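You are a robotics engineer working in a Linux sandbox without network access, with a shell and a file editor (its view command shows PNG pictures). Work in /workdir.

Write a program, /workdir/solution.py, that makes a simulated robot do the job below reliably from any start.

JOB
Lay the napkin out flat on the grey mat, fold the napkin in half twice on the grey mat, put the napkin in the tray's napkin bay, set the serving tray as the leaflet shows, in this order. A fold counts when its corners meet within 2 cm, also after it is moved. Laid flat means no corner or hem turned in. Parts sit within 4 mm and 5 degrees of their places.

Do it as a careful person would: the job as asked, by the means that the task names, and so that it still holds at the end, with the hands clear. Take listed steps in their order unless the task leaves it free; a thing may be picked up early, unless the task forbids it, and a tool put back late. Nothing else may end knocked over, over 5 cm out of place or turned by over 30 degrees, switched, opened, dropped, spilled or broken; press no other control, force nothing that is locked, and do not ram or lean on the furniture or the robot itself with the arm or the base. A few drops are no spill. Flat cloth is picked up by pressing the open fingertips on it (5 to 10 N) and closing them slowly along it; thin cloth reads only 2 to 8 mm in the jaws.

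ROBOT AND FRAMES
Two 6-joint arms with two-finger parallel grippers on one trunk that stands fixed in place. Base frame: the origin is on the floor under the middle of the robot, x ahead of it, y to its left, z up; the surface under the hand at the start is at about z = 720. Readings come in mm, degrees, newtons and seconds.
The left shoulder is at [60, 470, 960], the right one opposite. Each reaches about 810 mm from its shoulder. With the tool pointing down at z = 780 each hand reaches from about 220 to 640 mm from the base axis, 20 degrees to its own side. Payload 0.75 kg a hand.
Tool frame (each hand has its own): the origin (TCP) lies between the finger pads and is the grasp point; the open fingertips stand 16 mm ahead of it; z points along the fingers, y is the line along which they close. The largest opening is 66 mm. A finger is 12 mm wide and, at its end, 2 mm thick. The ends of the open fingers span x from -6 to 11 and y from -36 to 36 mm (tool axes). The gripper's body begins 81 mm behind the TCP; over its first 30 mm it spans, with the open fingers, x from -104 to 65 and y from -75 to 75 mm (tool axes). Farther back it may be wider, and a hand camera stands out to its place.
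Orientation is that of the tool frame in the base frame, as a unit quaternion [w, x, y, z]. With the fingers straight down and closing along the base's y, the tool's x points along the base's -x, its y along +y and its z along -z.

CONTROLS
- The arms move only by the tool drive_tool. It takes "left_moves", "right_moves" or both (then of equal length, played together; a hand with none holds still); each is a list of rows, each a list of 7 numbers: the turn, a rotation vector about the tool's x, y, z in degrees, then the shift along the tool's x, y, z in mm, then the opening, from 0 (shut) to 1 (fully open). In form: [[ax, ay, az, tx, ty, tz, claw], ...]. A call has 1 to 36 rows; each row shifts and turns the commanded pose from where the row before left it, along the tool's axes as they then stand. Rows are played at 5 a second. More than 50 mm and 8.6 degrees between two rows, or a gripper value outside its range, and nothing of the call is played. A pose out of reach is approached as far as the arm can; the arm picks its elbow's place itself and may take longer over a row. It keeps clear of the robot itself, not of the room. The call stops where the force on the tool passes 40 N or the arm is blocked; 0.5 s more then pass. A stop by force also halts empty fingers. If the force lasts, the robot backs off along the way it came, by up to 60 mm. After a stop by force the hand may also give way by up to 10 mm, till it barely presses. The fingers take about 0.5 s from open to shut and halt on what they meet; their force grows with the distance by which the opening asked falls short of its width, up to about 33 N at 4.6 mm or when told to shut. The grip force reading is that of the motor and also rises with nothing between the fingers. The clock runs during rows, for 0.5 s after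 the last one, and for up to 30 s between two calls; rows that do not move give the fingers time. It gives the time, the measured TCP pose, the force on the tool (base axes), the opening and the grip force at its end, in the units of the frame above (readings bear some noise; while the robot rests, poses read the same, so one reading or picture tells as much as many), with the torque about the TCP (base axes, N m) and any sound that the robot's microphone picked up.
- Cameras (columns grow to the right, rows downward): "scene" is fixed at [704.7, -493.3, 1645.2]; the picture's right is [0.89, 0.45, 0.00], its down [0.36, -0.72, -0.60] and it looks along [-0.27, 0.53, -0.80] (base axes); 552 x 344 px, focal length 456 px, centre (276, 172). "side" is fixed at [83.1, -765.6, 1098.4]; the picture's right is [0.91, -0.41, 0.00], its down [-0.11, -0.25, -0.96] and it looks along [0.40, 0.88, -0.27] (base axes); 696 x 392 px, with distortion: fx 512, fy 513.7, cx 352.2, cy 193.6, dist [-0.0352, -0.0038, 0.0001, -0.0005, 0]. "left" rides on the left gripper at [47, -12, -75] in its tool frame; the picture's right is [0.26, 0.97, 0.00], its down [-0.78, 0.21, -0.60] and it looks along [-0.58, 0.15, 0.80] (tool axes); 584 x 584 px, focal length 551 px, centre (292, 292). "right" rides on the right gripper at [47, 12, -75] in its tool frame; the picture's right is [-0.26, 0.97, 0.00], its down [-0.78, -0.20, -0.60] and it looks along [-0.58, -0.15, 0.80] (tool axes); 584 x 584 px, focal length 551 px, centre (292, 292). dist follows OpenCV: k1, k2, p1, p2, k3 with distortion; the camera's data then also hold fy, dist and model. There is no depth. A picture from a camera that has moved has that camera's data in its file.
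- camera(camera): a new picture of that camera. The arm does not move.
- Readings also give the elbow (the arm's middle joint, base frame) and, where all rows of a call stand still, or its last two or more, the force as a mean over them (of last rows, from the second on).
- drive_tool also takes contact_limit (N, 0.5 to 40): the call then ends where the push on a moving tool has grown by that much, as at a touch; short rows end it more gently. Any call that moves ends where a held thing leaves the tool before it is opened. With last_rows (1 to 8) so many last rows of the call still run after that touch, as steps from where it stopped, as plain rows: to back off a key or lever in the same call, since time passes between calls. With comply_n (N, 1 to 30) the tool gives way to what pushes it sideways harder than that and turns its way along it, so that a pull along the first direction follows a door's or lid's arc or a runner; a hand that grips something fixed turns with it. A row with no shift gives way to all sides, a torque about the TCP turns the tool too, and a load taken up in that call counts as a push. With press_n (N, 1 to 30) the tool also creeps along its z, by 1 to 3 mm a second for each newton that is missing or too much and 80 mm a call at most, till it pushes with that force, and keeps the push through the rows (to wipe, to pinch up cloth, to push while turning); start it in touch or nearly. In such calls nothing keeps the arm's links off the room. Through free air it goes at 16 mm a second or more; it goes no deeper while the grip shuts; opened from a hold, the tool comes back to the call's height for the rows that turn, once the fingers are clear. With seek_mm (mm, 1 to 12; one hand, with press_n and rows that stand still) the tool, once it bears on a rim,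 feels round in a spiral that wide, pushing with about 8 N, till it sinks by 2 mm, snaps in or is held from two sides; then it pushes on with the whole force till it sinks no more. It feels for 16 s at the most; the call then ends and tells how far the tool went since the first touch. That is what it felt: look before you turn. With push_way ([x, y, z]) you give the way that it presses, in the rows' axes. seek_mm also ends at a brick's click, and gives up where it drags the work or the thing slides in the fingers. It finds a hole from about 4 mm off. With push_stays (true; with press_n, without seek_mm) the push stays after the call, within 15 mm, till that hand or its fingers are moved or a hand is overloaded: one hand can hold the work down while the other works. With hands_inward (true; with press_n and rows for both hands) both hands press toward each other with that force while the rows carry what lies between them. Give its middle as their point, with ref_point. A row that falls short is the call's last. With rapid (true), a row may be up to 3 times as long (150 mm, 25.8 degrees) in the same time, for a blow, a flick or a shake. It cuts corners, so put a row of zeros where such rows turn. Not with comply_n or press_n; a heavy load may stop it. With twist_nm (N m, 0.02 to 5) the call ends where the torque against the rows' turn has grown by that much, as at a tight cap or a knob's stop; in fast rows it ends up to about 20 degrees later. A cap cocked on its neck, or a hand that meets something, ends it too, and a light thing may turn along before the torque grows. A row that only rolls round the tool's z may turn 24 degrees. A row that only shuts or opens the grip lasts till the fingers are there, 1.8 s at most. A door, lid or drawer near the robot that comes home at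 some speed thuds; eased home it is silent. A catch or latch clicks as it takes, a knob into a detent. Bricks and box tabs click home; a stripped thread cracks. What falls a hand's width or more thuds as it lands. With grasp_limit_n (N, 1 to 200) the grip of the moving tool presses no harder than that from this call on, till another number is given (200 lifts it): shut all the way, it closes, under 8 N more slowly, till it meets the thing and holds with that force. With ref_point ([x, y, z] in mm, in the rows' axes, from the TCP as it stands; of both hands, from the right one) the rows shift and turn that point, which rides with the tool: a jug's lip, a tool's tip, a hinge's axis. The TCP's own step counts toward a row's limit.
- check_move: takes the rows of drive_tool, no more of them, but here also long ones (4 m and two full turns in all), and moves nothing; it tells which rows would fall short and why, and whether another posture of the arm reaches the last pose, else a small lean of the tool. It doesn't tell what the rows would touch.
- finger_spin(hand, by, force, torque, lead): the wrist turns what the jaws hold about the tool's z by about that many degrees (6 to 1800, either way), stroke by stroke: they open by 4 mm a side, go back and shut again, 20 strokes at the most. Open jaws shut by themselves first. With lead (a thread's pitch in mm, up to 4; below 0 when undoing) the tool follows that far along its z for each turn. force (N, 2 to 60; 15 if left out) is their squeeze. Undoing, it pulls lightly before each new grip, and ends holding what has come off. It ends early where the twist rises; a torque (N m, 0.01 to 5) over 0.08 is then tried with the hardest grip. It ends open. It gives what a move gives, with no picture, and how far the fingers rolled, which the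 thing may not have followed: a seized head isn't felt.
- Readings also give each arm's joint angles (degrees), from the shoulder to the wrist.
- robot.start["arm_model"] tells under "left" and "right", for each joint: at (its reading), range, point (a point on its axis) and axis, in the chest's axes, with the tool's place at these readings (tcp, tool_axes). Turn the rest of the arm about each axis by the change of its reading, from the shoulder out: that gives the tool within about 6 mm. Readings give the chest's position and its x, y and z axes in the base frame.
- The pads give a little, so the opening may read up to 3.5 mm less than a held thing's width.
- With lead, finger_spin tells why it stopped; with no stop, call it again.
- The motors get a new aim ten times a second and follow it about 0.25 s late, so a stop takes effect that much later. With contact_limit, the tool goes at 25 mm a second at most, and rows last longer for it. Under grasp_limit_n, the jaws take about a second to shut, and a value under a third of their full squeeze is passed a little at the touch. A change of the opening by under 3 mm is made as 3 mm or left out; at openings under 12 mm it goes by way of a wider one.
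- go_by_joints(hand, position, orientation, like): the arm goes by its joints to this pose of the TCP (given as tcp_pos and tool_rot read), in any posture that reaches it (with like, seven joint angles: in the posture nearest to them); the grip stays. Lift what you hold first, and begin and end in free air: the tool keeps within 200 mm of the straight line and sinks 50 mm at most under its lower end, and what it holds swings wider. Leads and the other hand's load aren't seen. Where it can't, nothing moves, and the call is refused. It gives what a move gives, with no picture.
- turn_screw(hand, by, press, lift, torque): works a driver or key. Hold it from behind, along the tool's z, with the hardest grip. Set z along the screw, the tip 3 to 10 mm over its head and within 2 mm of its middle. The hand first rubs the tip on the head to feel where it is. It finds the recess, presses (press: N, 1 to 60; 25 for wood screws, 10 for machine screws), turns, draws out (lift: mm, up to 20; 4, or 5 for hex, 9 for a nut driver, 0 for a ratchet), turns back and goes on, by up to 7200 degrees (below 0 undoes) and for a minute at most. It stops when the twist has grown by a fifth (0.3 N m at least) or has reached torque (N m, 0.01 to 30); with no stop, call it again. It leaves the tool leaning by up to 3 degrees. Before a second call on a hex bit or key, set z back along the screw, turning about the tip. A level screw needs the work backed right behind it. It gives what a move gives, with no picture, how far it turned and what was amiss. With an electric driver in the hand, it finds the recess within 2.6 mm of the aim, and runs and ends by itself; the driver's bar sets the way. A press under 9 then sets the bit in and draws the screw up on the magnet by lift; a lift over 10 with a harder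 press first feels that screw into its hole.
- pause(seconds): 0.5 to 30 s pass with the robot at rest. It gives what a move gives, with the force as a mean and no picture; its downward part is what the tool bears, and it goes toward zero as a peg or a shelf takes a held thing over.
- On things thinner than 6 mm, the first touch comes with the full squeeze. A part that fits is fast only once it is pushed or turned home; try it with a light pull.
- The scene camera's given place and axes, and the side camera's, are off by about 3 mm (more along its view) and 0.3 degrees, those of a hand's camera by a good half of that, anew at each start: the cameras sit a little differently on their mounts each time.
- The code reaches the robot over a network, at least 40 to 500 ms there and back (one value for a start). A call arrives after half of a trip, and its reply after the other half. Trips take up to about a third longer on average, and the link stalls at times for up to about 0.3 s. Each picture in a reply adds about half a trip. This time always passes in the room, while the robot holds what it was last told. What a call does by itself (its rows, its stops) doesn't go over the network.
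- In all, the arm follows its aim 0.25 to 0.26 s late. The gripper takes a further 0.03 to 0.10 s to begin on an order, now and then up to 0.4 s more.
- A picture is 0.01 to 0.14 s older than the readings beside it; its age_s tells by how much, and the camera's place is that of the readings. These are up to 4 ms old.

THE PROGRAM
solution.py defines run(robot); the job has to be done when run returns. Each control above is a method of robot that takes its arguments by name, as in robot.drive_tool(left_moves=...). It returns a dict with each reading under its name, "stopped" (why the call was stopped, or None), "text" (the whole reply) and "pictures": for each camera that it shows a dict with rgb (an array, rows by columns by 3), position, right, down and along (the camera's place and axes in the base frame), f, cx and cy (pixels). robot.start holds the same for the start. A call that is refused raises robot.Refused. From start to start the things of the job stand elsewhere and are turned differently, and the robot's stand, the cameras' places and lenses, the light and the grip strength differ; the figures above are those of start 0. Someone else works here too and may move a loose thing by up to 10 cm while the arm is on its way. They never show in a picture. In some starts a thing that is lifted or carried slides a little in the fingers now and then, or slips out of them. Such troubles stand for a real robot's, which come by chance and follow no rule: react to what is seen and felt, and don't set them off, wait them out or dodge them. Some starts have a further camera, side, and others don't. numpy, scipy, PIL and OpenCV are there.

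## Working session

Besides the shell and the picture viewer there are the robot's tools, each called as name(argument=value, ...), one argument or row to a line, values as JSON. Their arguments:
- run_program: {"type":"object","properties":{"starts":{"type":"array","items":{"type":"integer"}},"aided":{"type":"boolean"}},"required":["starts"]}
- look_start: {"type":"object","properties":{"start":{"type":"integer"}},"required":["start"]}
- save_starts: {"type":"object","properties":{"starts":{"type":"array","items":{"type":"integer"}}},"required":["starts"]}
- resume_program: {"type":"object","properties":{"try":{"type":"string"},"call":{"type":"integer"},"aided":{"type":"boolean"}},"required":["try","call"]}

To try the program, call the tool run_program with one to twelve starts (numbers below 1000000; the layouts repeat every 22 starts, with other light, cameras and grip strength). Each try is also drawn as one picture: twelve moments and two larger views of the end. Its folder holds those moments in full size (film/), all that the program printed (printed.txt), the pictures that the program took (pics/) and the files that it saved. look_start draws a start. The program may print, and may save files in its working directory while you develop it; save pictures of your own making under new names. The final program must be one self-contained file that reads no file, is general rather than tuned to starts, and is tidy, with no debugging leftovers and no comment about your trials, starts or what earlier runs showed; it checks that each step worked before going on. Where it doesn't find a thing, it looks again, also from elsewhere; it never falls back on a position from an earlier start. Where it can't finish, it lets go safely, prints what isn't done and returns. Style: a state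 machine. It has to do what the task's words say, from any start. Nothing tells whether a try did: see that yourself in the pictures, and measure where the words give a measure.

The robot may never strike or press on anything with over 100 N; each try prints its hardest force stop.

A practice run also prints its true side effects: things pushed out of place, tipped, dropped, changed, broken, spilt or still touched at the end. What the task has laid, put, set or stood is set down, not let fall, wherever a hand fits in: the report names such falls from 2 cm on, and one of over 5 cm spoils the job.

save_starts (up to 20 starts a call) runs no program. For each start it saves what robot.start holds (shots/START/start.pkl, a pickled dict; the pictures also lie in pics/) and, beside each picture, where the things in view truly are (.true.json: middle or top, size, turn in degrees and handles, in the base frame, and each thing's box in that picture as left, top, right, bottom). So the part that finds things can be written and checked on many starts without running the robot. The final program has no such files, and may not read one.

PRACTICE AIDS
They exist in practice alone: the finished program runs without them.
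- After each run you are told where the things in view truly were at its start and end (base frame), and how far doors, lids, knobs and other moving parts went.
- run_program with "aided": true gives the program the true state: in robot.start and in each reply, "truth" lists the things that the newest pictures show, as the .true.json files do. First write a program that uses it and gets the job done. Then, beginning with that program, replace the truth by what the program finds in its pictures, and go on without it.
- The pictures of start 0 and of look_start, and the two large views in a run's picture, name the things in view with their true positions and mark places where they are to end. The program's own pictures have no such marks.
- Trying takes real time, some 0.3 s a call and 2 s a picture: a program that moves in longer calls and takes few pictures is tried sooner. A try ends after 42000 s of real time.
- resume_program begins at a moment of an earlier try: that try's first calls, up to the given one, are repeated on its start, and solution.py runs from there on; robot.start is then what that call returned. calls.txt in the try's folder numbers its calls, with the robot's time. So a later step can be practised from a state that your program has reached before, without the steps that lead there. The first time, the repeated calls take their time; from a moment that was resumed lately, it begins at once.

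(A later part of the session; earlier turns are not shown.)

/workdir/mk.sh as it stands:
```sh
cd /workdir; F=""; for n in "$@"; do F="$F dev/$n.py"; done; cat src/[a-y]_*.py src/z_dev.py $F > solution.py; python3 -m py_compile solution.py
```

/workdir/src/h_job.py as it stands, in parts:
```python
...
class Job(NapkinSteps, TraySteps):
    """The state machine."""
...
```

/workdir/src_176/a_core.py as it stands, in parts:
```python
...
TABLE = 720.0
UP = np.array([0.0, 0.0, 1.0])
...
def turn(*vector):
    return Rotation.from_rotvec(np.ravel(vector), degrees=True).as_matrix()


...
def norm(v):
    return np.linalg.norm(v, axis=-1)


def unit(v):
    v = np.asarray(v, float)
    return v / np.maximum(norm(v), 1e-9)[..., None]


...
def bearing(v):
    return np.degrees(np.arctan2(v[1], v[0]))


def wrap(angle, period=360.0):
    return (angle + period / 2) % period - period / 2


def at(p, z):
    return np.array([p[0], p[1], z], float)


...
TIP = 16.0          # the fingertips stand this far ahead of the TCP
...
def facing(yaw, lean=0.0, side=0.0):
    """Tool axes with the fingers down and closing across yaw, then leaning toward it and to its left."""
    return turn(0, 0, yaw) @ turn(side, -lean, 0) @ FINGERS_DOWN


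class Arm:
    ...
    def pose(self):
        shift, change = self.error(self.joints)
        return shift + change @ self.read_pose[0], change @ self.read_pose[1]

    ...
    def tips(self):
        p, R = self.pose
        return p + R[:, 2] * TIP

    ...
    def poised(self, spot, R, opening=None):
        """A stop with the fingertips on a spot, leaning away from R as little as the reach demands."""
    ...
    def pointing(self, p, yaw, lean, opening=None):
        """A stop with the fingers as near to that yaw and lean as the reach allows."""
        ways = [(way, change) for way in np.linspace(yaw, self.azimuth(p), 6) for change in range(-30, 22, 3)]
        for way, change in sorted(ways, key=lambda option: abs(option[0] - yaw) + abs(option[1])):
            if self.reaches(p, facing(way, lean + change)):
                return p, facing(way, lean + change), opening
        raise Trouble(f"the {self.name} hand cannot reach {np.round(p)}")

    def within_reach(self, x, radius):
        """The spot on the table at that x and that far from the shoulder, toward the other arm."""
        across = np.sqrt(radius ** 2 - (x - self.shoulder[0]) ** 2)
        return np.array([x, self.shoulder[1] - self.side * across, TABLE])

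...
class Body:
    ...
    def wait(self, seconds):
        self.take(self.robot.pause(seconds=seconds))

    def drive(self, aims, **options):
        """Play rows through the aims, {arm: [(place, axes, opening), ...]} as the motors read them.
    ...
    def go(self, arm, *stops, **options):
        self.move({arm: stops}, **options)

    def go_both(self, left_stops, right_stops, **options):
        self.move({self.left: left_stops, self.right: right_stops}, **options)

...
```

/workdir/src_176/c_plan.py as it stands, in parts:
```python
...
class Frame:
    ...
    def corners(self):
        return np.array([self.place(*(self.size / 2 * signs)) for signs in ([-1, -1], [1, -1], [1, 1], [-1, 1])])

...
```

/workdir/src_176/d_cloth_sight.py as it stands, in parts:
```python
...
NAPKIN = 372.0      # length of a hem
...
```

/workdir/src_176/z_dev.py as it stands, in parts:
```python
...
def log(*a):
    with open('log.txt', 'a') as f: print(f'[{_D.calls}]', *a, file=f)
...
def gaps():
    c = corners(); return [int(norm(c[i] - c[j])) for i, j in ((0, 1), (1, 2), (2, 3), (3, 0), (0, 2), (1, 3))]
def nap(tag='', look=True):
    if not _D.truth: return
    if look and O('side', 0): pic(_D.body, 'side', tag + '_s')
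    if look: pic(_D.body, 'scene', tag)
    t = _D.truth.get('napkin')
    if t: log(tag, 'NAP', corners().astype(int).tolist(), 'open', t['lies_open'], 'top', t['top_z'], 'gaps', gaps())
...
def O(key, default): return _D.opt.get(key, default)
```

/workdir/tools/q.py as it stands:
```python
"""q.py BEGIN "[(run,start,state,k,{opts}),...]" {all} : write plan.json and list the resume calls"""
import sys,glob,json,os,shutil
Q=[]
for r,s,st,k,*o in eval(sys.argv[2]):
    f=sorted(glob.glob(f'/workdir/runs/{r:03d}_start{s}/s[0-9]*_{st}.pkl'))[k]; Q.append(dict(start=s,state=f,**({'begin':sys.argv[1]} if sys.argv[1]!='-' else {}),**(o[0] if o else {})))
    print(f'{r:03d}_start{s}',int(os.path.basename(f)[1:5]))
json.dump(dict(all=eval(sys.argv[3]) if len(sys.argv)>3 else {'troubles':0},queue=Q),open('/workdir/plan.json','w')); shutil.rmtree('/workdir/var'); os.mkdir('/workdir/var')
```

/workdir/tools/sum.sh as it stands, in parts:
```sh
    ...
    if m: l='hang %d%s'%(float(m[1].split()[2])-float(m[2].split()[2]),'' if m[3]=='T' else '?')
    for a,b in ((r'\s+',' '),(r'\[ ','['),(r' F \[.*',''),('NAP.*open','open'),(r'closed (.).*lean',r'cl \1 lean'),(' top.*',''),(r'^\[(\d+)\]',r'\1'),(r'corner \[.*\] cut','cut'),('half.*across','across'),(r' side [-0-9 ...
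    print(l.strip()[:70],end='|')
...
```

```bash
cd /workdir; cut -c1-200 runs/177_start19/log.txt; python3 tools/row.py "177" 19 "top_s:0 top_s:1 top_s:2 laid2_s" "(450,450,800)" "(250,550,-170,130)" 330; cp view/m.png view/a.png; python3 tools/row.py "177" 19 "@check_square pinched3 in @check_bay" "(430,200,760)" "(300,620,220,540)" 330; python3 -c "
import cv2,numpy as np
cv2.imwrite('view/m.png',np.vstack([cv2.imread('view/a.png'),cv2.imread('view/m.png')]))"
```

```text
[192] options {'troubles': 0, 'start': 19, 'state': '/workdir/runs/161_start19/s0192_fold_second.pkl', 'begin': 'pinch_strip', 'keys': [[0, 80, 0], [80, 150, 8], [150, 170, 15], [200, 152, 25], [250, 
[192] == pinch_strip t=0 real=0
[192]    rel start (crease,way,up) [[-3, -192, 2], [-3, -180, -2], [6, 192, -2], [1, 181, 4]]
[194]    line off 3.8
[203] ridge NAP [[541, 804, 725], [541, 794, 721], [536, 455, 721], [542, 467, 727]] open 0.46 top 747.0 gaps [10, 339, 14, 337, 349, 327]
[205]    pinch [451.2 639.  720.4] tips [ 1.7 -1.3 -0.3] w 2.6 F [ 0.4 -0.7 12.8]
[207] pinched NAP [[539, 778, 724], [540, 772, 721], [535, 475, 721], [538, 491, 727]] open 0.39 top 764.0 gaps [6, 297, 17, 287, 303, 281]
[207]    rel pinched (crease,way,up) [[-2, -149, 1], [-3, -143, -2], [4, 154, -2], [1, 138, 4]]
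[207] == fold_second t=392.8 real=173
[210] top NAP [[529, 484, 734], [525, 480, 737], [529, 486, 721], [502, 465, 723]] open 0.07 top 921.0 gaps [6, 17, 34, 34, 13, 30]
[213] top NAP [[529, 441, 727], [525, 439, 729], [532, 456, 721], [506, 436, 721]] open 0.1 top 909.0 gaps [4, 20, 32, 24, 16, 20]
[216] top NAP [[535, 449, 721], [530, 441, 721], [534, 459, 721], [500, 436, 720]] open 0.16 top 863.0 gaps [9, 18, 41, 37, 10, 30]
[219] laid2 NAP [[537, 460, 722], [532, 443, 721], [533, 462, 721], [502, 435, 720]] open 0.22 top 768.0 gaps [17, 19, 41, 43, 4, 31]
[221] == check_square t=409.2 real=284
[223]    seen NAP [[537, 460, 724], [532, 441, 721], [533, 460, 721], [501, 433, 720]] open 0.23 top 764.0 gaps [19, 19, 41, 45, 5, 32]
[223]    views 1 share 0.23 size [184. 198.] yaw 0.0 at [445. 378.]
[223] square NAP [[537, 460, 724], [532, 441, 721], [533, 460, 721], [501, 433, 720]] open 0.23 top 764.0 gaps [19, 19, 41, 45, 5, 32]
[223]    rel end (crease,way,up) [[-11, -12, 2], [-6, 8, 0], [-7, -12, 0], [25, 16, -2]]
[223] == stow t=411.8 real=288
[230]    pinch [445.  295.  725.5] tips [ 1.8 -7.1  0.1] w 10.3 F [-4.7  0.3  7.2]
[232] pinched3 NAP [[536, 444, 723], [535, 434, 722], [538, 452, 721], [507, 425, 721]] open 0.22 top 753.0 gaps [10, 18, 41, 34, 8, 29]
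[235] in NAP [[498, 225, 728], [497, 225, 724], [497, 255, 721], [483, 224, 721]] open 0.25 top 768.0 gaps [4, 30, 34, 16, 30, 14]
[237] == check_bay t=445.6 real=521
[241]    seen NAP [[498, 226, 727], [497, 225, 724], [497, 255, 721], [483, 224, 721]] open 0.26 top 757.0 gaps [3, 30, 34, 16, 29, 14]
[241]    views 2 share 0.25 size [191.3 203.9] yaw 3.4 at [409.4 154.1]
[241] stowed NAP [[498, 226, 727], [497, 225, 724], [497, 255, 721], [483, 224, 721]] open 0.26 top 757.0 gaps [3, 30, 34, 16, 29, 14]
[241]    rel bay (crease,way,up) [[-5, 6, 4], [-4, 7, 1], [-1, -23, -2], [10, 10, -2]]
[241]    bay margin 12.992382916449742 [-0.6 -2.1]
[241] == find_parts t=450.7 real=528
[241] == end t=450.7 real=528
```

View /workdir/view/m.png

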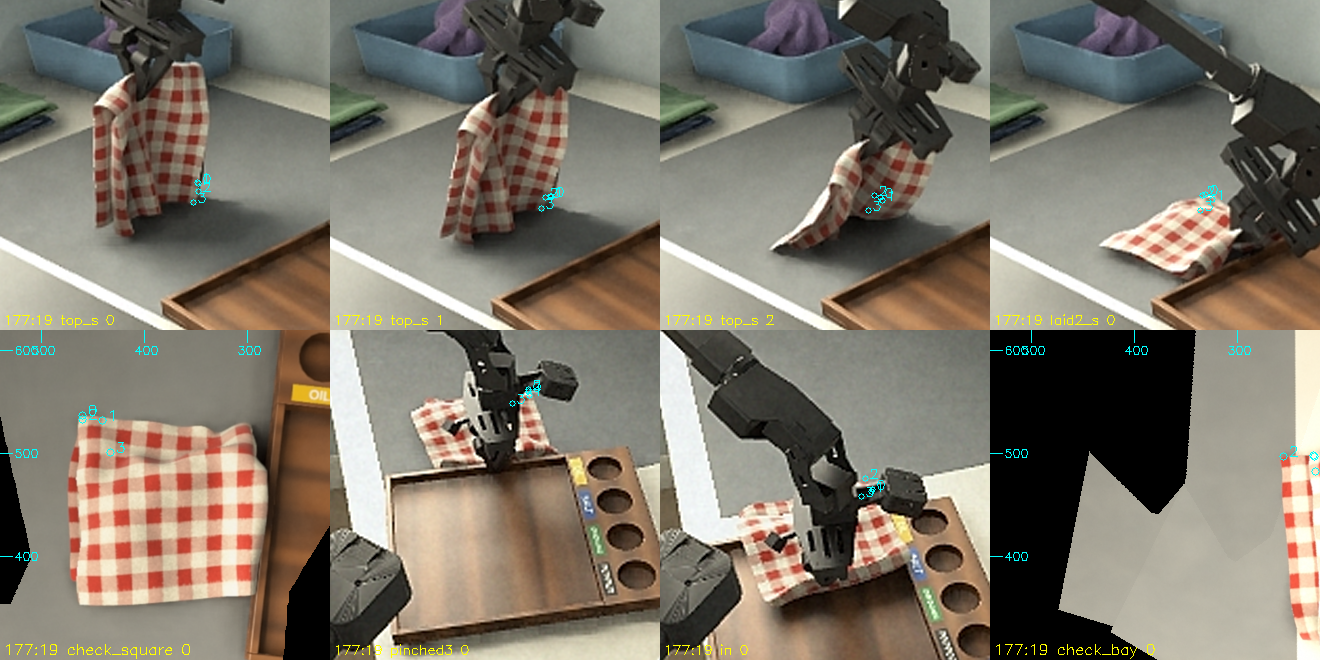

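```bash
cd /workdir && for d in $(grep -l "rel end" runs/*/log.txt); do echo "$(dirname $d | cut -d/ -f2) $(head -1 $d | sed "s/.*runs\///; s/[\"' ]//g; s/.pkl//" | cut -c1-170)"; grep -h " rel " $d | sed 's/.*rel //; s/(crease,way,up)//; s/ //g' | tr '\n' ' '; echo; done
```

```text
142_start6 110_start6/s0218_fold_second,begin:place,side:1}
start[[-3,-190,0],[0,181,1],[5,191,0],[-2,-181,0]] pinched[[-2,-150,0],[2,144,0],[5,156,0],[-4,-149,0]] top[[-9,-24,2],[-8,55,-2],[-6,71,-2],[23,-103,2]] laid[[-6,-5,1],[-21,48,-1],[-20,46,-2],[48,-89,2]] end[[-7,-5,1],[-21,48,-1],[-20,46,-2],[48,-89,2]] 
143_start6 142_start6/s0229_pivot,begin:over_p,side:1}
start[[5,190,0],[-2,-181,1],[-7,-191,0],[4,181,0]] pinched[[18,186,0],[-18,-177,0],[-18,-186,-1],[18,178,0]] down[[-6,16,-10],[7,-6,4],[5,-17,16],[-5,8,-10]] end[[-12,15,-9],[11,-5,4],[14,-17,16],[-12,6,-10]] 
144_start6 142_start6/s0229_pivot,begin:over_p,side:1,h:80,n2:6,in_u:34}
start[[5,190,0],[-2,-181,1],[-7,-191,0],[4,181,0]] pinched[[15,188,1],[-15,-179,1],[-16,-189,-1],[15,179,0]] down[[-6,23,-16],[7,-15,13],[3,-22,21],[-5,13,-17]] end[[-18,13,-12],[9,-11,4],[26,-5,22],[-17,3,-14]] 
145_start6 142_start6/s0229_pivot,begin:over_p,in_v:93,to_v:93,h:150,to_u:15,first:30,last:-45}
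start[[5,190,0],[-2,-181,1],[-7,-191,0],[4,181,0]] pinched[[18,185,-8],[-16,-176,9],[-20,-186,7],[18,176,-8]] down[[43,32,-17],[-40,-24,17],[-49,-29,16],[46,21,-17]] end[[41,34,-15],[-39,-28,11],[-45,-31,19],[44,24,-15]] 
146_start6 142_start6/s0229_pivot,begin:over_p,in_v:70,to_v:70,h:150,to_u:15,first:30,last:-45}
start[[5,190,0],[-2,-181,1],[-7,-191,0],[4,181,0]] pinched[[22,189,0],[-20,-180,1],[-22,-189,0],[21,180,0]] down[[17,20,-21],[-22,-6,23],[-12,-25,19],[18,11,-21]] end[[5,26,-6],[-10,-12,10],[-1,-30,4],[6,16,-8]] 
147_start6 142_start6/s0229_pivot,begin:over_p,in_v:47,to_v:36,h:160,to_u:10,first:30,last:-45}
start[[5,190,0],[-2,-181,1],[-7,-191,0],[4,181,0]] pinched[[18,186,0],[-18,-178,1],[-18,-187,-1],[18,178,0]] down[[1,10,-20],[-1,-5,15],[-2,-8,25],[2,2,-21]] end[[-3,-31,-4],[-2,41,-4],[8,30,12],[-2,-39,-5]] 
153_start6 142_start6/s0229_pivot,begin:rehang,in_v:86,to_v:86,h:120,in_u:20,to_u:64,first:30,last:-45}
start[[5,190,0],[-2,-181,1],[-7,-191,0],[4,181,0]] pinched[[18,189,0],[-13,-181,0],[-22,-189,0],[17,181,0]] down[[9,29,-13],[-4,-6,17],[-13,-44,10],[8,21,-13]] end[[9,31,-7],[-5,-3,17],[-11,-50,-3],[8,23,-7]] length198 pinched3[[-9,-39,-4],[3,8,7],[15,62,2],[-9,-31,-5]] top3[[12,45,-30],[-5,-37,15],[-5,-58,43],[-3,50,-28]] laid3[[9,-3,-1],[0,-8,6],[-10,7,-2],[1,4,-2]] end[[9,-2,-1],[0,-8,5],[-10,6,-2],[1,5,-2]] 
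154_start6 142_start6/s0229_pivot,begin:hang}
start[[-3,-190,0],[0,181,1],[5,191,0],[-2,-181,0]] pinched[[-2,-153,1],[0,142,0],[4,160,0],[-3,-149,0]] top[[-10,0,0],[7,7,6],[6,1,-4],[-4,-9,0]] laid[[-21,4,0],[2,8,0],[14,-6,0],[5,-5,2]] end[[-21,4,0],[2,8,0],[14,-6,0],[5,-5,2]] 
155_start6 142_start6/s0229_pivot,bias:-4,keys:[[0,60,0],[0,120,0],[40,152,0],[90,160,10],[150,145,20],[200,110,30],[235,65,40],[255,16,40]]}
start[[-3,-190,0],[0,181,1],[5,191,0],[-2,-181,0]] pinched[[-2,-146,0],[1,138,0],[5,150,0],[-4,-142,0]] top[[-2,-18,3],[23,28,-8],[-8,-6,-7],[-13,-5,12]] laid[[3,-9,0],[10,10,-2],[-2,-11,-1],[-11,11,2]] end[[3,-9,0],[10,10,-2],[-2,-11,0],[-11,10,2]] 
156_start6 142_start6/s0229_pivot,begin:hang,keys:[[0,90,0],[-110,150,-15],[-170,140,-25],[-120,195,0],[-30,190,10],[60,140,25],[140,95,38],[200,50,40],[240,14,40]]}
start[[-3,-190,0],[0,181,1],[5,191,0],[-2,-181,0]] pinched[[-1,-153,0],[0,142,0],[4,160,0],[-2,-150,0]] top[[1,-29,-1],[-1,11,2],[-1,31,-1],[2,-13,-1]] laid[[-7,-3,0],[0,15,0],[4,-5,0],[4,-7,2]] end[[-8,-3,0],[0,15,0],[4,-5,0],[4,-7,2]] 
157_start6 142_start6/s0229_pivot,begin:hang,keys:[[0,90,0],[-110,150,-15],[-170,140,-25],[-120,195,0],[-30,190,10],[60,140,25],[140,95,38],[200,50,40],[240,14,40]]}
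start[[-3,-190,0],[0,181,1],[5,191,0],[-2,-181,0]] pinched[[-3,-162,0],[2,152,0],[5,166,0],[-4,-157,0]] top[[-1,-26,-1],[1,16,4],[3,28,-2],[-3,-19,-2]] laid[[38,-16,-3],[-34,21,-5],[-8,0,-8],[5,-6,17]] end[[37,-15,-4],[-35,21,-4],[-9,0,-7],[6,-6,16]] 
158_start6 142_start6/s0229_pivot,begin:hang,keys:[[0,90,0],[-110,150,-15],[-170,140,-25],[-120,195,0],[-30,190,10],[60,140,25],[140,95,38],[200,50,40],[240,14,40]]}
start[[-3,-190,0],[0,181,1],[5,191,0],[-2,-181,0]] pinched[[-1,-153,0],[0,143,0],[4,160,0],[-2,-150,0]] top[[4,-28,-1],[-2,12,2],[-3,30,-1],[0,-13,-1]] laid[[-10,-9,2],[2,17,-4],[4,-9,-4],[3,2,6]] end[[-10,-9,2],[2,17,-4],[4,-9,-4],[3,2,6]] 
161_start19 110_start19/s0095_hand_over_hem}
start[[-3,-192,2],[-3,-180,-2],[6,192,-2],[1,181,4]] pinched[[-3,-154,1],[-2,-149,-2],[4,159,-2],[1,143,4]] end[[-2,-11,5],[4,-13,2],[0,17,-4],[-2,8,-4]] 
177_start19 161_start19/s0192_fold_second,begin:pinch_strip,keys:[[0,80,0],[80,150,8],[150,170,15],[200,152,25],[250,108,35],[290,55,40],[310,14,40]],cuts:[3,1,1],side:1,until:find_p
start[[-3,-192,2],[-3,-180,-2],[6,192,-2],[1,181,4]] pinched[[-2,-149,1],[-3,-143,-2],[4,154,-2],[1,138,4]] end[[-11,-12,2],[-6,8,0],[-7,-12,0],[25,16,-2]] bay[[-5,6,4],[-4,7,1],[-1,-23,-2],[10,10,-2]] 
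```

```bash
cd /workdir && grep -H "NAP" runs/*/log.txt | grep -E "open (1\.0|0\.9[789])" | sed 's/runs\///; s/\/log.txt//; s/NAP.*open/open/' | awk '{k=$1; sub(/:.*/,"",k); if(!(k in s)){s[k]=1; print}}' | cut -c1-130 | tail -25; echo; for r in 148 149 150 151 152; do head -1 runs/${r}_start*/log.txt | cut -c1-200; done; grep -H -E "hang NAP|strip NAP" runs/1[0-9][0-9]*/log.txt | sed 's/runs\///; s/\/log.txt//; s/NAP.*open/open/' | cut -c1-130 | tail -30
```

```text
103_start5:[108]    seen open 0.98 top 734.0
108_start1:[132]    seen open 0.97 top 741.0
108_start10:[134]    seen open 0.97 top 738.0
108_start15:[238]    seen open 0.97 top 739.0
109_start1:[96]    seen open 0.98 top 734.0
109_start17:[93]    seen open 0.97 top 735.0
109_start18:[96]    seen open 0.97 top 733.0
110_start14:[90]    seen open 0.97 top 729.0
110_start19:[95]    seen open 0.97 top 731.0
110_start2:[153]    seen open 0.97 top 742.0
110_start4:[173]    seen open 0.97 top 737.0
110_start5:[95]    seen open 0.97 top 728.0
110_start6:[154]    seen open 0.97 top 730.0

[229] options {'troubles': 0, 'side': 1, 'start': 6, 'state': '/workdir/runs/142_start6/s0229_pivot.pkl', 'keys': [[0, 60, 0], [0, 120, 0], [40, 152, 0], [90, 160, 10], [150, 145, 20], [200, 110, 30],
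[229] options {'troubles': 0, 'side': 1, 'start': 6, 'state': '/workdir/runs/142_start6/s0229_pivot.pkl', 'begin': 'hang'}
[229] options {'troubles': 0, 'side': 1, 'start': 6, 'state': '/workdir/runs/142_start6/s0229_pivot.pkl', 'begin': 'rehang', 'in_v': 93, 'to_v': 93, 'h': 120, 'to_u': 70, 'first': 30, 'last': -45}
[229] options {'troubles': 0, 'start': 6, 'state': '/workdir/runs/142_start6/s0229_pivot.pkl', 'begin': 'watch'}
[229] options {'troubles': 0, 'start': 6, 'state': '/workdir/runs/142_start6/s0229_pivot.pkl', 'begin': 'watch', 'bias': 7}
110_start4:[253]    hang open 0.08 top 1567.0
110_start4:[269]    hang open 0.08 top 1575.0
110_start5:[43]    hang open 0.07 top 1479.0
110_start5:[281]    hang open 0.1 top 1473.0
110_start6:[43]    hang open 0.1 top 1490.0
110_start6:[50]    hang open 0.09 top 1427.0
110_start6:[57]    hang open 0.09 top 1490.0
110_start6:[74]    hang open 0.09 top 1576.0
110_start6:[90]    hang open 0.09 top 1480.0
110_start8:[43]    hang open 0.08 top 1479.0
126_start19:[159] strip open 0.5 top 743.0 gaps [10, 372, 7, 372, 376, 367]
127_start6:[232] hang open 0.11 top 905.0 gaps [63, 15, 52, 15, 63, 55]
127_start6:[236] hang open 0.08 top 961.0 gaps [48, 24, 33, 11, 42, 38]
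127_start6:[240] hang open 0.08 top 945.0 gaps [52, 33, 49, 7, 53, 45]
127_start6:[244] hang open 0.09 top 946.0 gaps [47, 37, 54, 5, 52, 46]
127_start6:[248] hang open 0.08 top 962.0 gaps [44, 38, 55, 3, 54, 43]
128_start6:[232] hang open 0.14 top 902.0 gaps [33, 15, 23, 18, 23, 29]
128_start6:[236] hang open 0.08 top 958.0 gaps [72, 40, 47, 5, 42, 74]
128_start6:[240] hang open 0.07 top 943.0 gaps [58, 33, 47, 10, 38, 63]
128_start6:[244] hang open 0.08 top 943.0 gaps [54, 34, 46, 11, 35, 62]
128_start6:[248] hang open 0.08 top 959.0 gaps [52, 30, 46, 11, 35, 60]
131_start6:[296] hang open 0.11 top 951.0 gaps [102, 23, 112, 16, 119, 98]
132_start6:[282] hang open 0.09 top 963.0 gaps [19, 17, 27, 14, 14, 32]
133_start6:[282] hang open 0.09 top 958.0 gaps [34, 26, 31, 16, 16, 49]
134_start6:[282] hang open 0.1 top 958.0 gaps [52, 37, 32, 13, 21, 65]
159_start6:[223] hang open 0.11 top 955.0 gaps [370, 20, 372, 8, 379, 363]
159_start6:[250] strip open 0.51 top 736.0 gaps [371, 12, 373, 6, 380, 364]
160_start14:[157] hang open 0.11 top 943.0 gaps [67, 365, 47, 362, 405, 319]
161_start19:[140] hang open 0.09 top 945.0 gaps [17, 366, 30, 371, 379, 359]
161_start19:[166] strip open 0.51 top 734.0 gaps [13, 369, 13, 371, 382, 358]
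```

```bash
cd /workdir && python3 - <<'E'
import glob,re,numpy as np
for f in sorted(glob.glob('runs/1[01]*/log.txt')):
    seen=set()
    for l in open(f):
        m=re.search(r'NAP (\[\[.*\]\]) open ([\d.]+)',l)
        if m and (float(m[2])>=0.97 or (0.47<float(m[2])<0.53 and 'strip' in l)) and m[1] not in seen:
            seen.add(m[1]);c=np.array(eval(m[1]),float);g=[int(np.linalg.norm(c[i]-c[j])) for i,j in((0,1),(1,2),(2,3),(3,0),(0,2),(1,3))]
            print(f[5:17],l[:5],m[2],g,'d',g[4]-g[5], 'c0 at',int(np.degrees(np.arctan2(*(c[0]-c.mean(0))[1::-1]))))
E
ls dev; grep -n "zip" -i dev/*.py | head
```

```text
103_start5/l [108] 0.98 [370, 366, 375, 371, 522, 527] d -5 c0 at 129
103_start5/l [123] 0.98 [368, 370, 374, 371, 522, 528] d -6 c0 at 131
103_start5/l [220] 0.98 [372, 365, 366, 375, 520, 525] d -5 c0 at -47
103_start5/l [235] 0.98 [372, 366, 367, 375, 520, 526] d -6 c0 at -46
108_start1/l [132] 0.97 [359, 372, 370, 321, 480, 523] d -43 c0 at 118
108_start1/l [143] 0.97 [364, 369, 370, 320, 480, 525] d -45 c0 at 117
108_start1/l [154] 0.99 [363, 371, 370, 371, 519, 524] d -5 c0 at 123
108_start10/ [134] 0.97 [372, 366, 316, 375, 483, 526] d -43 c0 at -50
108_start10/ [147] 0.97 [373, 364, 336, 375, 497, 526] d -29 c0 at -48
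108_start15/ [238] 0.97 [367, 365, 371, 326, 483, 527] d -44 c0 at 118
109_start1/l [96]  0.98 [357, 364, 368, 374, 525, 510] d 15 c0 at 29
109_start17/ [93]  0.97 [357, 361, 367, 367, 523, 504] d 19 c0 at 33
109_start18/ [96]  0.97 [358, 361, 360, 374, 526, 501] d 25 c0 at 38
109_start18/ [109] 0.99 [368, 371, 367, 371, 527, 518] d 9 c0 at 38
110_start14/ [90]  0.97 [364, 360, 364, 371, 526, 506] d 20 c0 at 36
110_start14/ [101] 0.98 [367, 364, 364, 369, 525, 510] d 15 c0 at 36
110_start14/ [112] 0.98 [371, 362, 367, 370, 527, 513] d 14 c0 at 36
110_start19/ [95]  0.97 [359, 367, 365, 373, 529, 507] d 22 c0 at 37
110_start2/l [153] 0.97 [370, 365, 350, 364, 529, 495] d 34 c0 at 37
110_start2/l [164] 0.99 [373, 367, 357, 363, 529, 503] d 26 c0 at 39
110_start4/l [173] 0.97 [356, 370, 366, 359, 526, 501] d 25 c0 at -155
110_start5/l [95]  0.97 [363, 370, 366, 373, 527, 514] d 13 c0 at 40
110_start5/l [108] 0.99 [371, 372, 367, 372, 529, 520] d 9 c0 at 40
110_start5/l [230] 0.97 [373, 373, 334, 358, 519, 497] d 22 c0 at 36
110_start5/l [245] 0.99 [374, 372, 355, 357, 527, 503] d 24 c0 at 36
110_start5/l [267] 0.99 [369, 372, 362, 358, 528, 505] d 23 c0 at 41
110_start6/l [154] 0.97 [370, 365, 362, 361, 524, 507] d 17 c0 at 30
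110_start6/l [165] 0.98 [371, 365, 366, 363, 526, 510] d 16 c0 at 31
base.py
c1.py
e1.py
e10.py
e11.py
e12.py
e13.py
e14.py
e15.py
e16.py
e17.py
e18.py
e19.py
e2.py
e20.py
e21.py
e22.py
e23.py
e24.py
e25.py
e26.py
e27.py
e28.py
e29.py
e3.py
e30.py
e31.py
e32.py
e33.py
e34.py
e35.py
e36.py
e37.py
e38.py
e39.py
e4.py
e40.py
e41.py
e42.py
e5.py
e6.py
e7.py
e8.py
e9.py
lib1.py
lib2.py
main.py
s1.py
toss.py
x.py
x1.py
x_fold.py
x_trace.py
dev/c1.py:17:        for a,s,o in zip(b.arms,(l,r),last):
dev/e37.py:7:    for tag,way in zip('abcd',W):
dev/e40.py:9:    for tag,way in zip('abcd',W):
dev/e42.py:9:    for tag,way in zip('abcd',W):
```

```bash
cd /workdir && cat tools/st.py | head -30; python3 tools/st.py "[('161:19','turn_strip',2)]" 640 "(240,660,425,845)" 1; cp view/m.png view/a.png; grep -E "strip NAP|hang NAP" runs/159_start6/log.txt; python3 tools/st.py "[('161:19','settle_strip',0)]" 640 "(240,680,80,520)" 1;  python3 -c "
import cv2,numpy as np
a,b=cv2.imread('view/a.png'),cv2.imread('view/m.png');print(a.shape,b.shape)
cv2.imwrite('view/m.png',np.hstack([a,cv2.resize(b,a.shape[1::-1])]))"
```

```text
"""st.py RUN:start "[(state,k),...]" N box cols : top mosaics of the k-th look of a state"""
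import sys;sys.path.insert(0,'/workdir/tools')
from geo import *
import warnings;warnings.simplefilter('ignore')
S=lib();N=int(sys.argv[2]);box=eval(sys.argv[3]);ims=[]
for r,st,k in eval(sys.argv[1]):
    P=pics(r);G=[]
    for i,p in enumerate(P):
        if p['tag']=='down' and p['state']==st:
            if i and P[i-1]['tag']=='down' and P[i-1]['state']==st and G and p['calls']-P[i-1]['calls']<4: G[-1].append(p)
            else: G.append([p])
    if k>=len(G): ims.append(np.zeros((N,N,3),np.uint8));continue
    res=(box[1]-box[0])/N; xs=np.arange(box[1],box[0],-res)[:N];ys=np.arange(box[3],box[2],-res)[:N]
    X=np.stack([*np.meshgrid(xs,ys,indexing='ij'),np.full((len(xs),len(ys)),721.)],-1)
    im=np.full((len(xs),len(ys),3),np.nan,np.float32)
    for p in G[k]:
        v=mkview(S,p);a=v.shows(v.rgb,X);im=np.where(np.isnan(im),a,im)
    im=grid(np.nan_to_num(im).astype(np.uint8),box[1],box[3],res,100);n=tr(G[k][-1],'napkin')
    for j,c in enumerate(n['own_corners'] if n else []):
        u=(int((box[3]-c[1])/res),int((box[1]-c[0])/res));cv2.circle(im,u,4,(0,255,255),1);cv2.putText(im,str(j),(u[0]+5,u[1]),0,0.5,(0,255,255),1)
    cv2.putText(im,f"{r} {st} {k}",(3,N-6),0,0.5,(255,255,0),1);ims.append(im)
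mont(ims,int(sys.argv[4]),'/workdir/view/m.png')
[223] hang NAP [[696, 414, 768], [561, 69, 768], [541, 68, 774], [694, 407, 763]] open 0.11 top 955.0 gaps [370, 20, 372, 8, 379, 363]
[250] strip NAP [[615, 516, 721], [475, 172, 721], [464, 167, 721], [612, 510, 721]] open 0.51 top 736.0 gaps [371, 12, 373, 6, 380, 364]
(640, 640, 3) (640, 640, 3)
```

View /workdir/view/m.png

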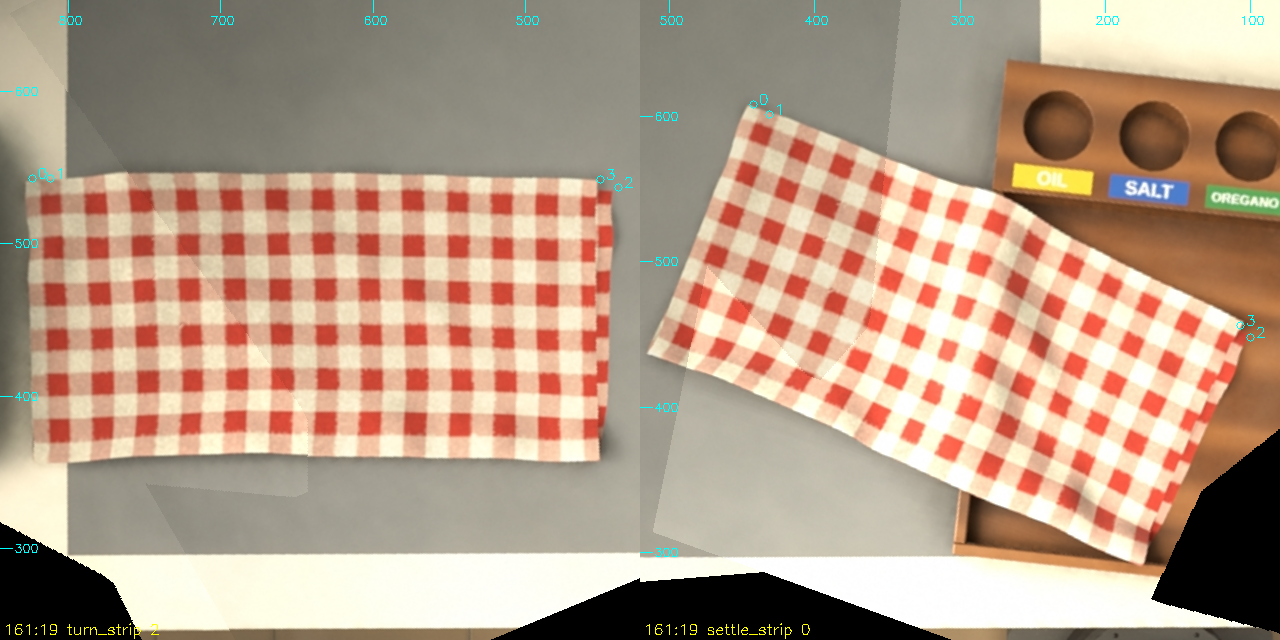

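```bash
cd /workdir && cat > dev/x.py <<'E'
def hangs(self, tag):
    self.body.wait(0.8); nap(tag); c = corners(); a = unit(self.left.tips - self.right.tips); w = unit(np.cross(a, UP))
    log('      along/across/down', np.round((c - self.right.tips) @ np.array([a, w, np.cross(a, w)]).T).astype(int).tolist())
def test(self):
    body, left, right = self.body, self.left, self.right
    far, near = right.within_reach(575, 762), right.within_reach(338, 712)
    way, span, rise = unit(near - far), NAPKIN - 51, 10
    crease = np.cross(way, UP)
    R = turn(0, 0, wrap(bearing(crease) - bearing(left.pose[1][:, 1]) + 90, 180)) @ left.pose[1]
    def pair(share, height, tilt=0.0, along=0.0):
        grip = at(far + (near - far) * share + crease * along, TABLE + height)
        ahead = span + TIP * np.sin(np.radians(72)); T = turn(np.cross(crease, UP) * tilt)
        return left.poised(grip + T @ (crease * ahead + rise * UP), T @ R), right.pointing(grip, bearing(crease), 72 + tilt)
    level = right.tips + unit(at(left.tips - right.tips, 0)) * span + rise * UP
    body.go(left, left.poised(level, left.pose[1]), speed=130)
    body.go_both([left.poised(at(level, TABLE + 205 + rise), left.pose[1]), pair(0.3, 215)[0]],
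                 [right.pointing(at(right.place, TABLE + 205), bearing(self.crease), 72), pair(0.3, 215)[1]], speed=130)
    hangs(self, 'h0')
    for t in (12, 25):
        body.go_both(*zip(pair(0.3, 230, t)), speed=130); hangs(self, f't{t}')
        body.go_both(*zip(pair(0.3, 215)), speed=130); hangs(self, f'b{t}')
    body.go_both(*zip(pair(0.3, 215, 0, -30)), speed=130)
    for amp in (12, 24):
        body.drive({a: [(a.command[0] + crease * amp * s, a.command[1], 0) for s in (-1, 1, -1, 1, -1, 1, -0.7, 0.5, -0.3, 0)] for a in body.arms}); hangs(self, f's{amp}')
Job.test = test
E
sh mk.sh main x; python3 tools/q.py test "[(161,19,'fold_first',0,{'side':1})]"
```

```text
161_start19 135
```

resume_program(
  try="161_start19",
  call=135,
  aided=true,
)

```text
start 19: the program ran to its end; ended at 304 s after 30 calls; force stops 0; side effects: table napkin is still touched; picture: runs/178_start19/film.png
truly, at the start (base frame, mm): napkin middle [420.0, 146.0, 747.0], its own corners [[342.0, 254.0, 727.0], [356.0, 82.0, 727.0], [413.0, 136.0, 797.0], [521.0, 231.0, 727.0]], 21% lying open; grey mat top [568.0, 520.0, 720.0], turned -90.0 degrees; tray's napkin bay top [410.0, 154.0, 726.0], turned -97.0 degrees; serving tray middle [450.0, 149.0, 730.0], turned -97.0 degrees; oil cruet middle [643.0, -55.0, 767.0], turned 118.0 degrees; yellow stopper middle [480.0, -200.0, 733.0], turned 96.0 degrees; salt pot middle [551.0, -117.0, 743.0], turned -176.0 degrees; blue lid middle [619.0, -153.0, 732.0], turned 159.0 degrees; oregano pot middle [432.0, -135.0, 743.0], turned -17.0 degrees; green lid middle [403.0, -212.0, 732.0], turned -81.0 degrees; pepper pot middle [362.0, -96.0, 743.0], turned -104.0 degrees; black lid middle [310.0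, -164.0, 732.0], turned 85.0 degrees
truly, at the end (base frame, mm): napkin middle [554.0, 239.0, 848.0], its own corners [[630.0, 410.0, 758.0], [615.0, 407.0, 759.0], [459.0, 72.0, 773.0], [492.0, 65.0, 771.0]], 9% lying open; grey mat top [568.0, 520.0, 720.0], turned -90.0 degrees; tray's napkin bay top [411.0, 154.0, 726.0], turned -97.0 degrees; serving tray middle [450.0, 150.0, 730.0], turned -97.0 degrees; oil cruet middle [643.0, -55.0, 767.0], turned 118.0 degrees; yellow stopper middle [480.0, -200.0, 733.0], turned 96.0 degrees; salt pot middle [551.0, -117.0, 743.0], turned -176.0 degrees; blue lid middle [619.0, -153.0, 732.0], turned 159.0 degrees; oregano pot middle [432.0, -135.0, 743.0], turned -17.0 degrees; green lid middle [403.0, -212.0, 732.0], turned -81.0 degrees; pepper pot middle [362.0, -96.0, 743.0], turned -104.0 degrees; black lid middle [310.0, -164.0, 732.0], turned 85.0 degrees; tray leaflet middle [813.0, -27.0, 853.0], turned -91.0 degrees
truly, parts that move: brown carton left wall turns from 90 (shut) to 0 (open) degrees: 2 at the start, 2 to 2 on the way, 2 at the end; brown carton left top flap turns from 90 (shut) to 0 (open) degrees: 0 at the start, 0 to 0 on the way, 0 at the end
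```

```bash
cd /workdir; cut -c1-200 runs/178_start19/log.txt | sed 's/NAP.*open//'; python3 tools/row.py "178" 19 "h0_s t25_s b25_s s24_s" "(570,270,860)" "(250,550,-170,130)" 330
```

```text
[135] options {'troubles': 0, 'start': 19, 'state': '/workdir/runs/161_start19/s0135_fold_first.pkl', 'begin': 'test', 'side': 1}
[135] == test t=0 real=0
[140] h0  0.09 top 956.0 gaps [19, 366, 31, 372, 379, 360]
[140]       along/across/down [[327, 6, 169], [315, -9, 167], [-51, -23, 142], [-45, 8, 144]]
[144] t12  0.09 top 1030.0 gaps [22, 368, 31, 372, 380, 363]
[144]       along/across/down [[327, 11, 168], [317, -9, 168], [-51, -20, 145], [-45, 11, 146]]
[148] b12  0.09 top 958.0 gaps [20, 366, 31, 372, 379, 360]
[148]       along/across/down [[326, 8, 169], [314, -9, 167], [-51, -24, 142], [-45, 7, 144]]
[152] t25  0.09 top 1118.0 gaps [49, 347, 28, 370, 375, 344]
[152]       along/across/down [[323, -7, 167], [294, -46, 159], [-52, -14, 144], [-45, 13, 145]]
[156] b25  0.08 top 961.0 gaps [20, 365, 27, 373, 379, 360]
[156]       along/across/down [[326, 8, 168], [313, -9, 167], [-52, -20, 141], [-47, 7, 144]]
[161] s12  0.08 top 958.0 gaps [20, 367, 32, 371, 378, 362]
[161]       along/across/down [[327, 10, 170], [317, -7, 168], [-50, -22, 145], [-44, 11, 146]]
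[165] s24  0.09 top 956.0 gaps [15, 369, 34, 371, 379, 363]
[165]       along/across/down [[327, 9, 170], [318, -4, 169], [-50, -22, 145], [-44, 12, 147]]
[165] == end t=303.5 real=183
```

View /workdir/view/m.png

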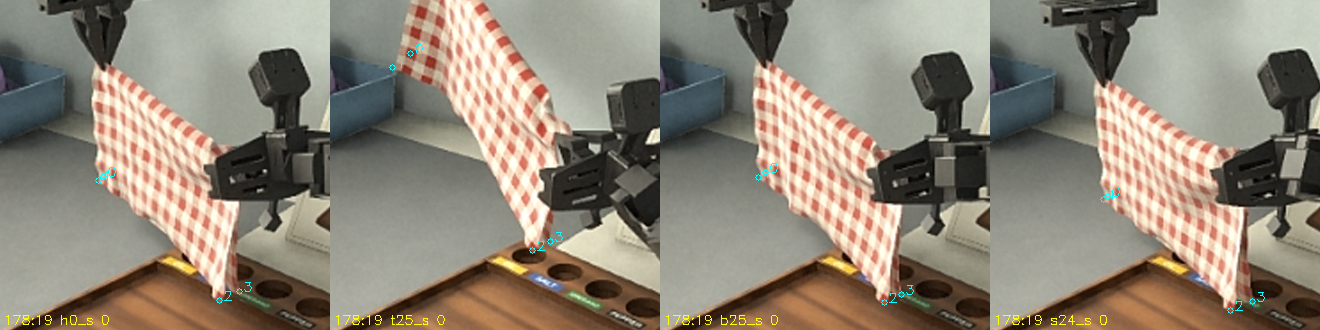

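```bash
cd /workdir && cat > dev/x.py <<'E'
def test(self):
    body, left, way, spot = self.body, self.left, self.way, self.left.tips
    def st(keys): return [left.poised(at(spot + way * run, TABLE + height), facing(bearing(way) + 90, 0, pitch)) for run, height, pitch in keys]
    def note(tag):
        nap(tag); log('      ', tag, np.round((corners() - at(left.tips, TABLE)) @ np.array([np.cross(UP, way), way, UP]).T).astype(int).tolist(), round(left.tips[2] - TABLE), 'max', max(gaps()))
    body.go(left, *st([(0, 80, 0), (0, 215, 0)]), speed=100)
    slow = [(-20, 185, 0), (60, 160, 10), (130, 135, 20), (190, 90, 30), (230, 30, 35)]
    for k, speed in enumerate(O('speeds', (100, 100, 230, 230))):
        body.go(left, *st([(-50, 215, 0)]), speed=200); body.wait(0.5); note('hang')
        body.go(left, *st(slow), speed=speed); note('laid')
        body.go(left, *st([(220, 110, 20), (200, 170, 10), (190, 215, 0)]), speed=150)
Job.test = test
E
sh mk.sh main x; python3 tools/q.py test "[(177,19,'fold_second',0,{'side':1})]"
```

```text
177_start19 207
```

resume_program(
  try="177_start19",
  call=207,
  aided=true,
)

```text
start 19: the program ran to its end; ended at 441 s after 33 calls; force stops 0; side effects: table napkin is still touched; picture: runs/179_start19/film.png
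truly, at the start (base frame, mm): napkin middle [420.0, 146.0, 747.0], its own corners [[342.0, 254.0, 727.0], [356.0, 82.0, 727.0], [413.0, 136.0, 797.0], [521.0, 231.0, 727.0]], 21% lying open; grey mat top [568.0, 520.0, 720.0], turned -90.0 degrees; tray's napkin bay top [410.0, 154.0, 726.0], turned -97.0 degrees; serving tray middle [450.0, 149.0, 730.0], turned -97.0 degrees; oil cruet middle [643.0, -55.0, 767.0], turned 118.0 degrees; yellow stopper middle [480.0, -200.0, 733.0], turned 96.0 degrees; salt pot middle [551.0, -117.0, 743.0], turned -176.0 degrees; blue lid middle [619.0, -153.0, 732.0], turned 159.0 degrees; oregano pot middle [432.0, -135.0, 743.0], turned -17.0 degrees; green lid middle [403.0, -212.0, 732.0], turned -81.0 degrees; pepper pot middle [362.0, -96.0, 743.0], turned -104.0 degrees; black lid middle [310.0, -164.0, 732.0], turned 85.0 degrees
truly, at the end (base frame, mm): napkin middle [454.0, 437.0, 865.0], its own corners [[517.0, 424.0, 773.0], [515.0, 424.0, 778.0], [486.0, 427.0, 752.0], [497.0, 405.0, 771.0]], 7% lying open; grey mat top [568.0, 520.0, 720.0], turned -90.0 degrees; tray's napkin bay top [411.0, 154.0, 726.0], turned -97.0 degrees; serving tray middle [450.0, 150.0, 730.0], turned -97.0 degrees; oil cruet middle [643.0, -55.0, 767.0], turned 118.0 degrees; yellow stopper middle [480.0, -200.0, 733.0], turned 96.0 degrees; salt pot middle [551.0, -117.0, 743.0], turned -176.0 degrees; blue lid middle [619.0, -153.0, 732.0], turned 159.0 degrees; oregano pot middle [432.0, -135.0, 743.0], turned -17.0 degrees; green lid middle [403.0, -212.0, 732.0], turned -81.0 degrees; pepper pot middle [362.0, -96.0, 743.0], turned -104.0 degrees; black lid middle [310.0, -164.0, 732.0], turned 85.0 degrees; olive oil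 tin middle [362.0, -375.0, 740.0], turned 0.0 degrees; caper jar middle [493.0, -375.0, 753.0], turned -90.0 degrees; brown carton left wall middle [418.0, -540.0, 728.0], turned to 2.0 degrees (shut 90.0, open 0.0)
truly, parts that move: brown carton left wall turns from 90 (shut) to 0 (open) degrees: 2 at the start, 2 to 2 on the way, 2 at the end
```

```bash
cd /workdir; cut -c1-200 runs/179_start19/log.txt | grep -v NAP; python3 tools/row.py "179" 19 "hang_s:0 hang_s:1 hang_s:2 hang_s:3" "(450,690,840)" "(250,550,-170,130)" 330; cp view/m.png view/a.png; python3 tools/row.py "179" 19 "laid_s:0 laid_s:1 laid_s:2 laid_s:3" "(450,490,760)" "(300,620,220,540)" 330; python3 -c "
import cv2,numpy as np
cv2.imwrite('view/m.png',np.vstack([cv2.imread('view/a.png'),cv2.imread('view/m.png')]))"
```

```text
[207] options {'troubles': 0, 'start': 19, 'state': '/workdir/runs/177_start19/s0207_fold_second.pkl', 'begin': 'test', 'side': 1}
[207] == test t=0 real=0
[212]        hang [[81, -24, 67], [73, -13, 68], [61, 18, 42], [67, 26, 60]] 211 max 52
[215]        laid [[89, -127, 5], [85, -122, 1], [78, -146, 1], [67, -122, 1]] 32 max 26
[220]        hang [[82, 13, 66], [73, 14, 67], [44, 30, 41], [54, 33, 58]] 211 max 48
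[223]        laid [[85, -134, 2], [82, -127, 1], [47, -155, 1], [61, -113, 1]] 31 max 44
[228]        hang [[79, 14, 65], [70, 14, 67], [38, 19, 40], [48, 34, 59]] 212 max 47
[231]        laid [[85, -133, 2], [83, -125, 1], [50, -157, 1], [65, -111, 1]] 33 max 47
[236]        hang [[74, 16, 62], [71, 16, 66], [40, 17, 39], [48, 36, 58]] 211 max 41
[239]        laid [[83, -137, 2], [83, -128, 1], [49, -159, 2], [62, -118, 1]] 30 max 45
[240] == end t=441.3 real=299
```

View /workdir/view/m.png

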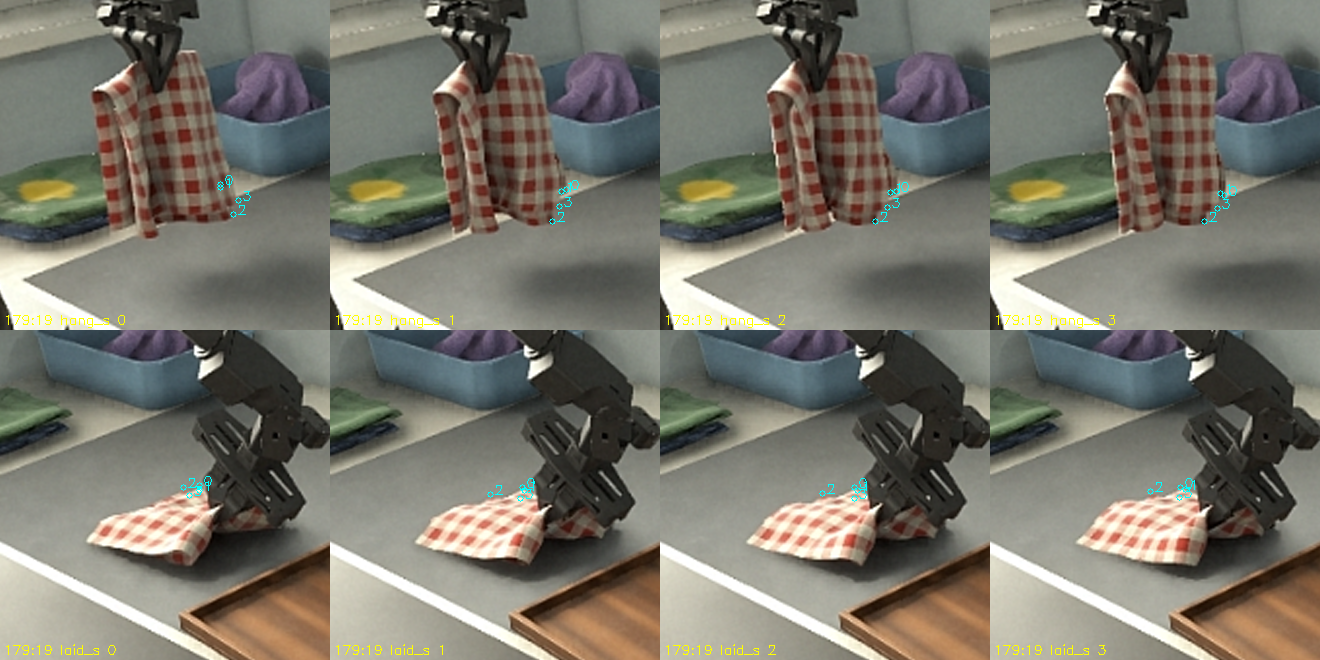

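```bash
cd /workdir && cat > dev/x.py <<'E'
def hangs(self, tag):
    self.body.wait(1.0); nap(tag); c = corners(); a = unit(self.left.tips - self.right.tips); w = unit(np.cross(a, UP))
    log('      along/across/down', np.round((c - self.right.tips) @ np.array([a, w, np.cross(a, w)]).T).astype(int).tolist(), round(norm(self.left.tips - self.right.tips)), self.left.force, self.right.force)
def test(self):
    body, left, right = self.body, self.left, self.right
    far, near = right.within_reach(575, 762), right.within_reach(338, 712)
    way, span, rise = unit(near - far), NAPKIN - 51, 10
    crease = np.cross(way, UP)
    R = turn(0, 0, wrap(bearing(crease) - bearing(left.pose[1][:, 1]) + 90, 180)) @ left.pose[1]
    def pair(share, height, more=0.0, rise=10):
        grip = at(far + (near - far) * share, TABLE + height)
        ahead = span + more + TIP * np.sin(np.radians(72))
        return left.poised(grip + crease * ahead + rise * UP, R), right.pointing(grip, bearing(crease), 72)
    level = right.tips + unit(at(left.tips - right.tips, 0)) * span + rise * UP
    body.go(left, left.poised(level, left.pose[1]), speed=130)
    body.go_both([left.poised(at(level, TABLE + 205 + rise), left.pose[1]), pair(0.4, 235)[0]],
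                 [right.pointing(at(right.place, TABLE + 205), bearing(self.crease), 72), pair(0.4, 235)[1]], speed=130)
    hangs(self, 'h0')
    for more in (-14, 10, 0):
        body.go_both(*zip(pair(0.4, 235, more)), speed=130); hangs(self, f'm{more}')
    for amp, period in ((35, 4), (55, 3.5)):
        body.drive({a: [(a.command[0] + way * amp * np.sin(2 * np.pi * k / period), a.command[1], 0) for k in range(1, int(4 * period) + 1)] for a in body.arms}, rapid=True); hangs(self, f's{amp}')
    body.drive({a: [(a.command[0] + UP * 60 * s, a.command[1], 0) for s in (1, 0) * 5] for a in body.arms}, rapid=True); hangs(self, 'v')
    body.wait(15); hangs(self, 'w')
Job.test = test
E
sh mk.sh main x; python3 tools/q.py test "[(161,19,'fold_first',0,{'side':1})]"
```

```text
161_start19 135
```

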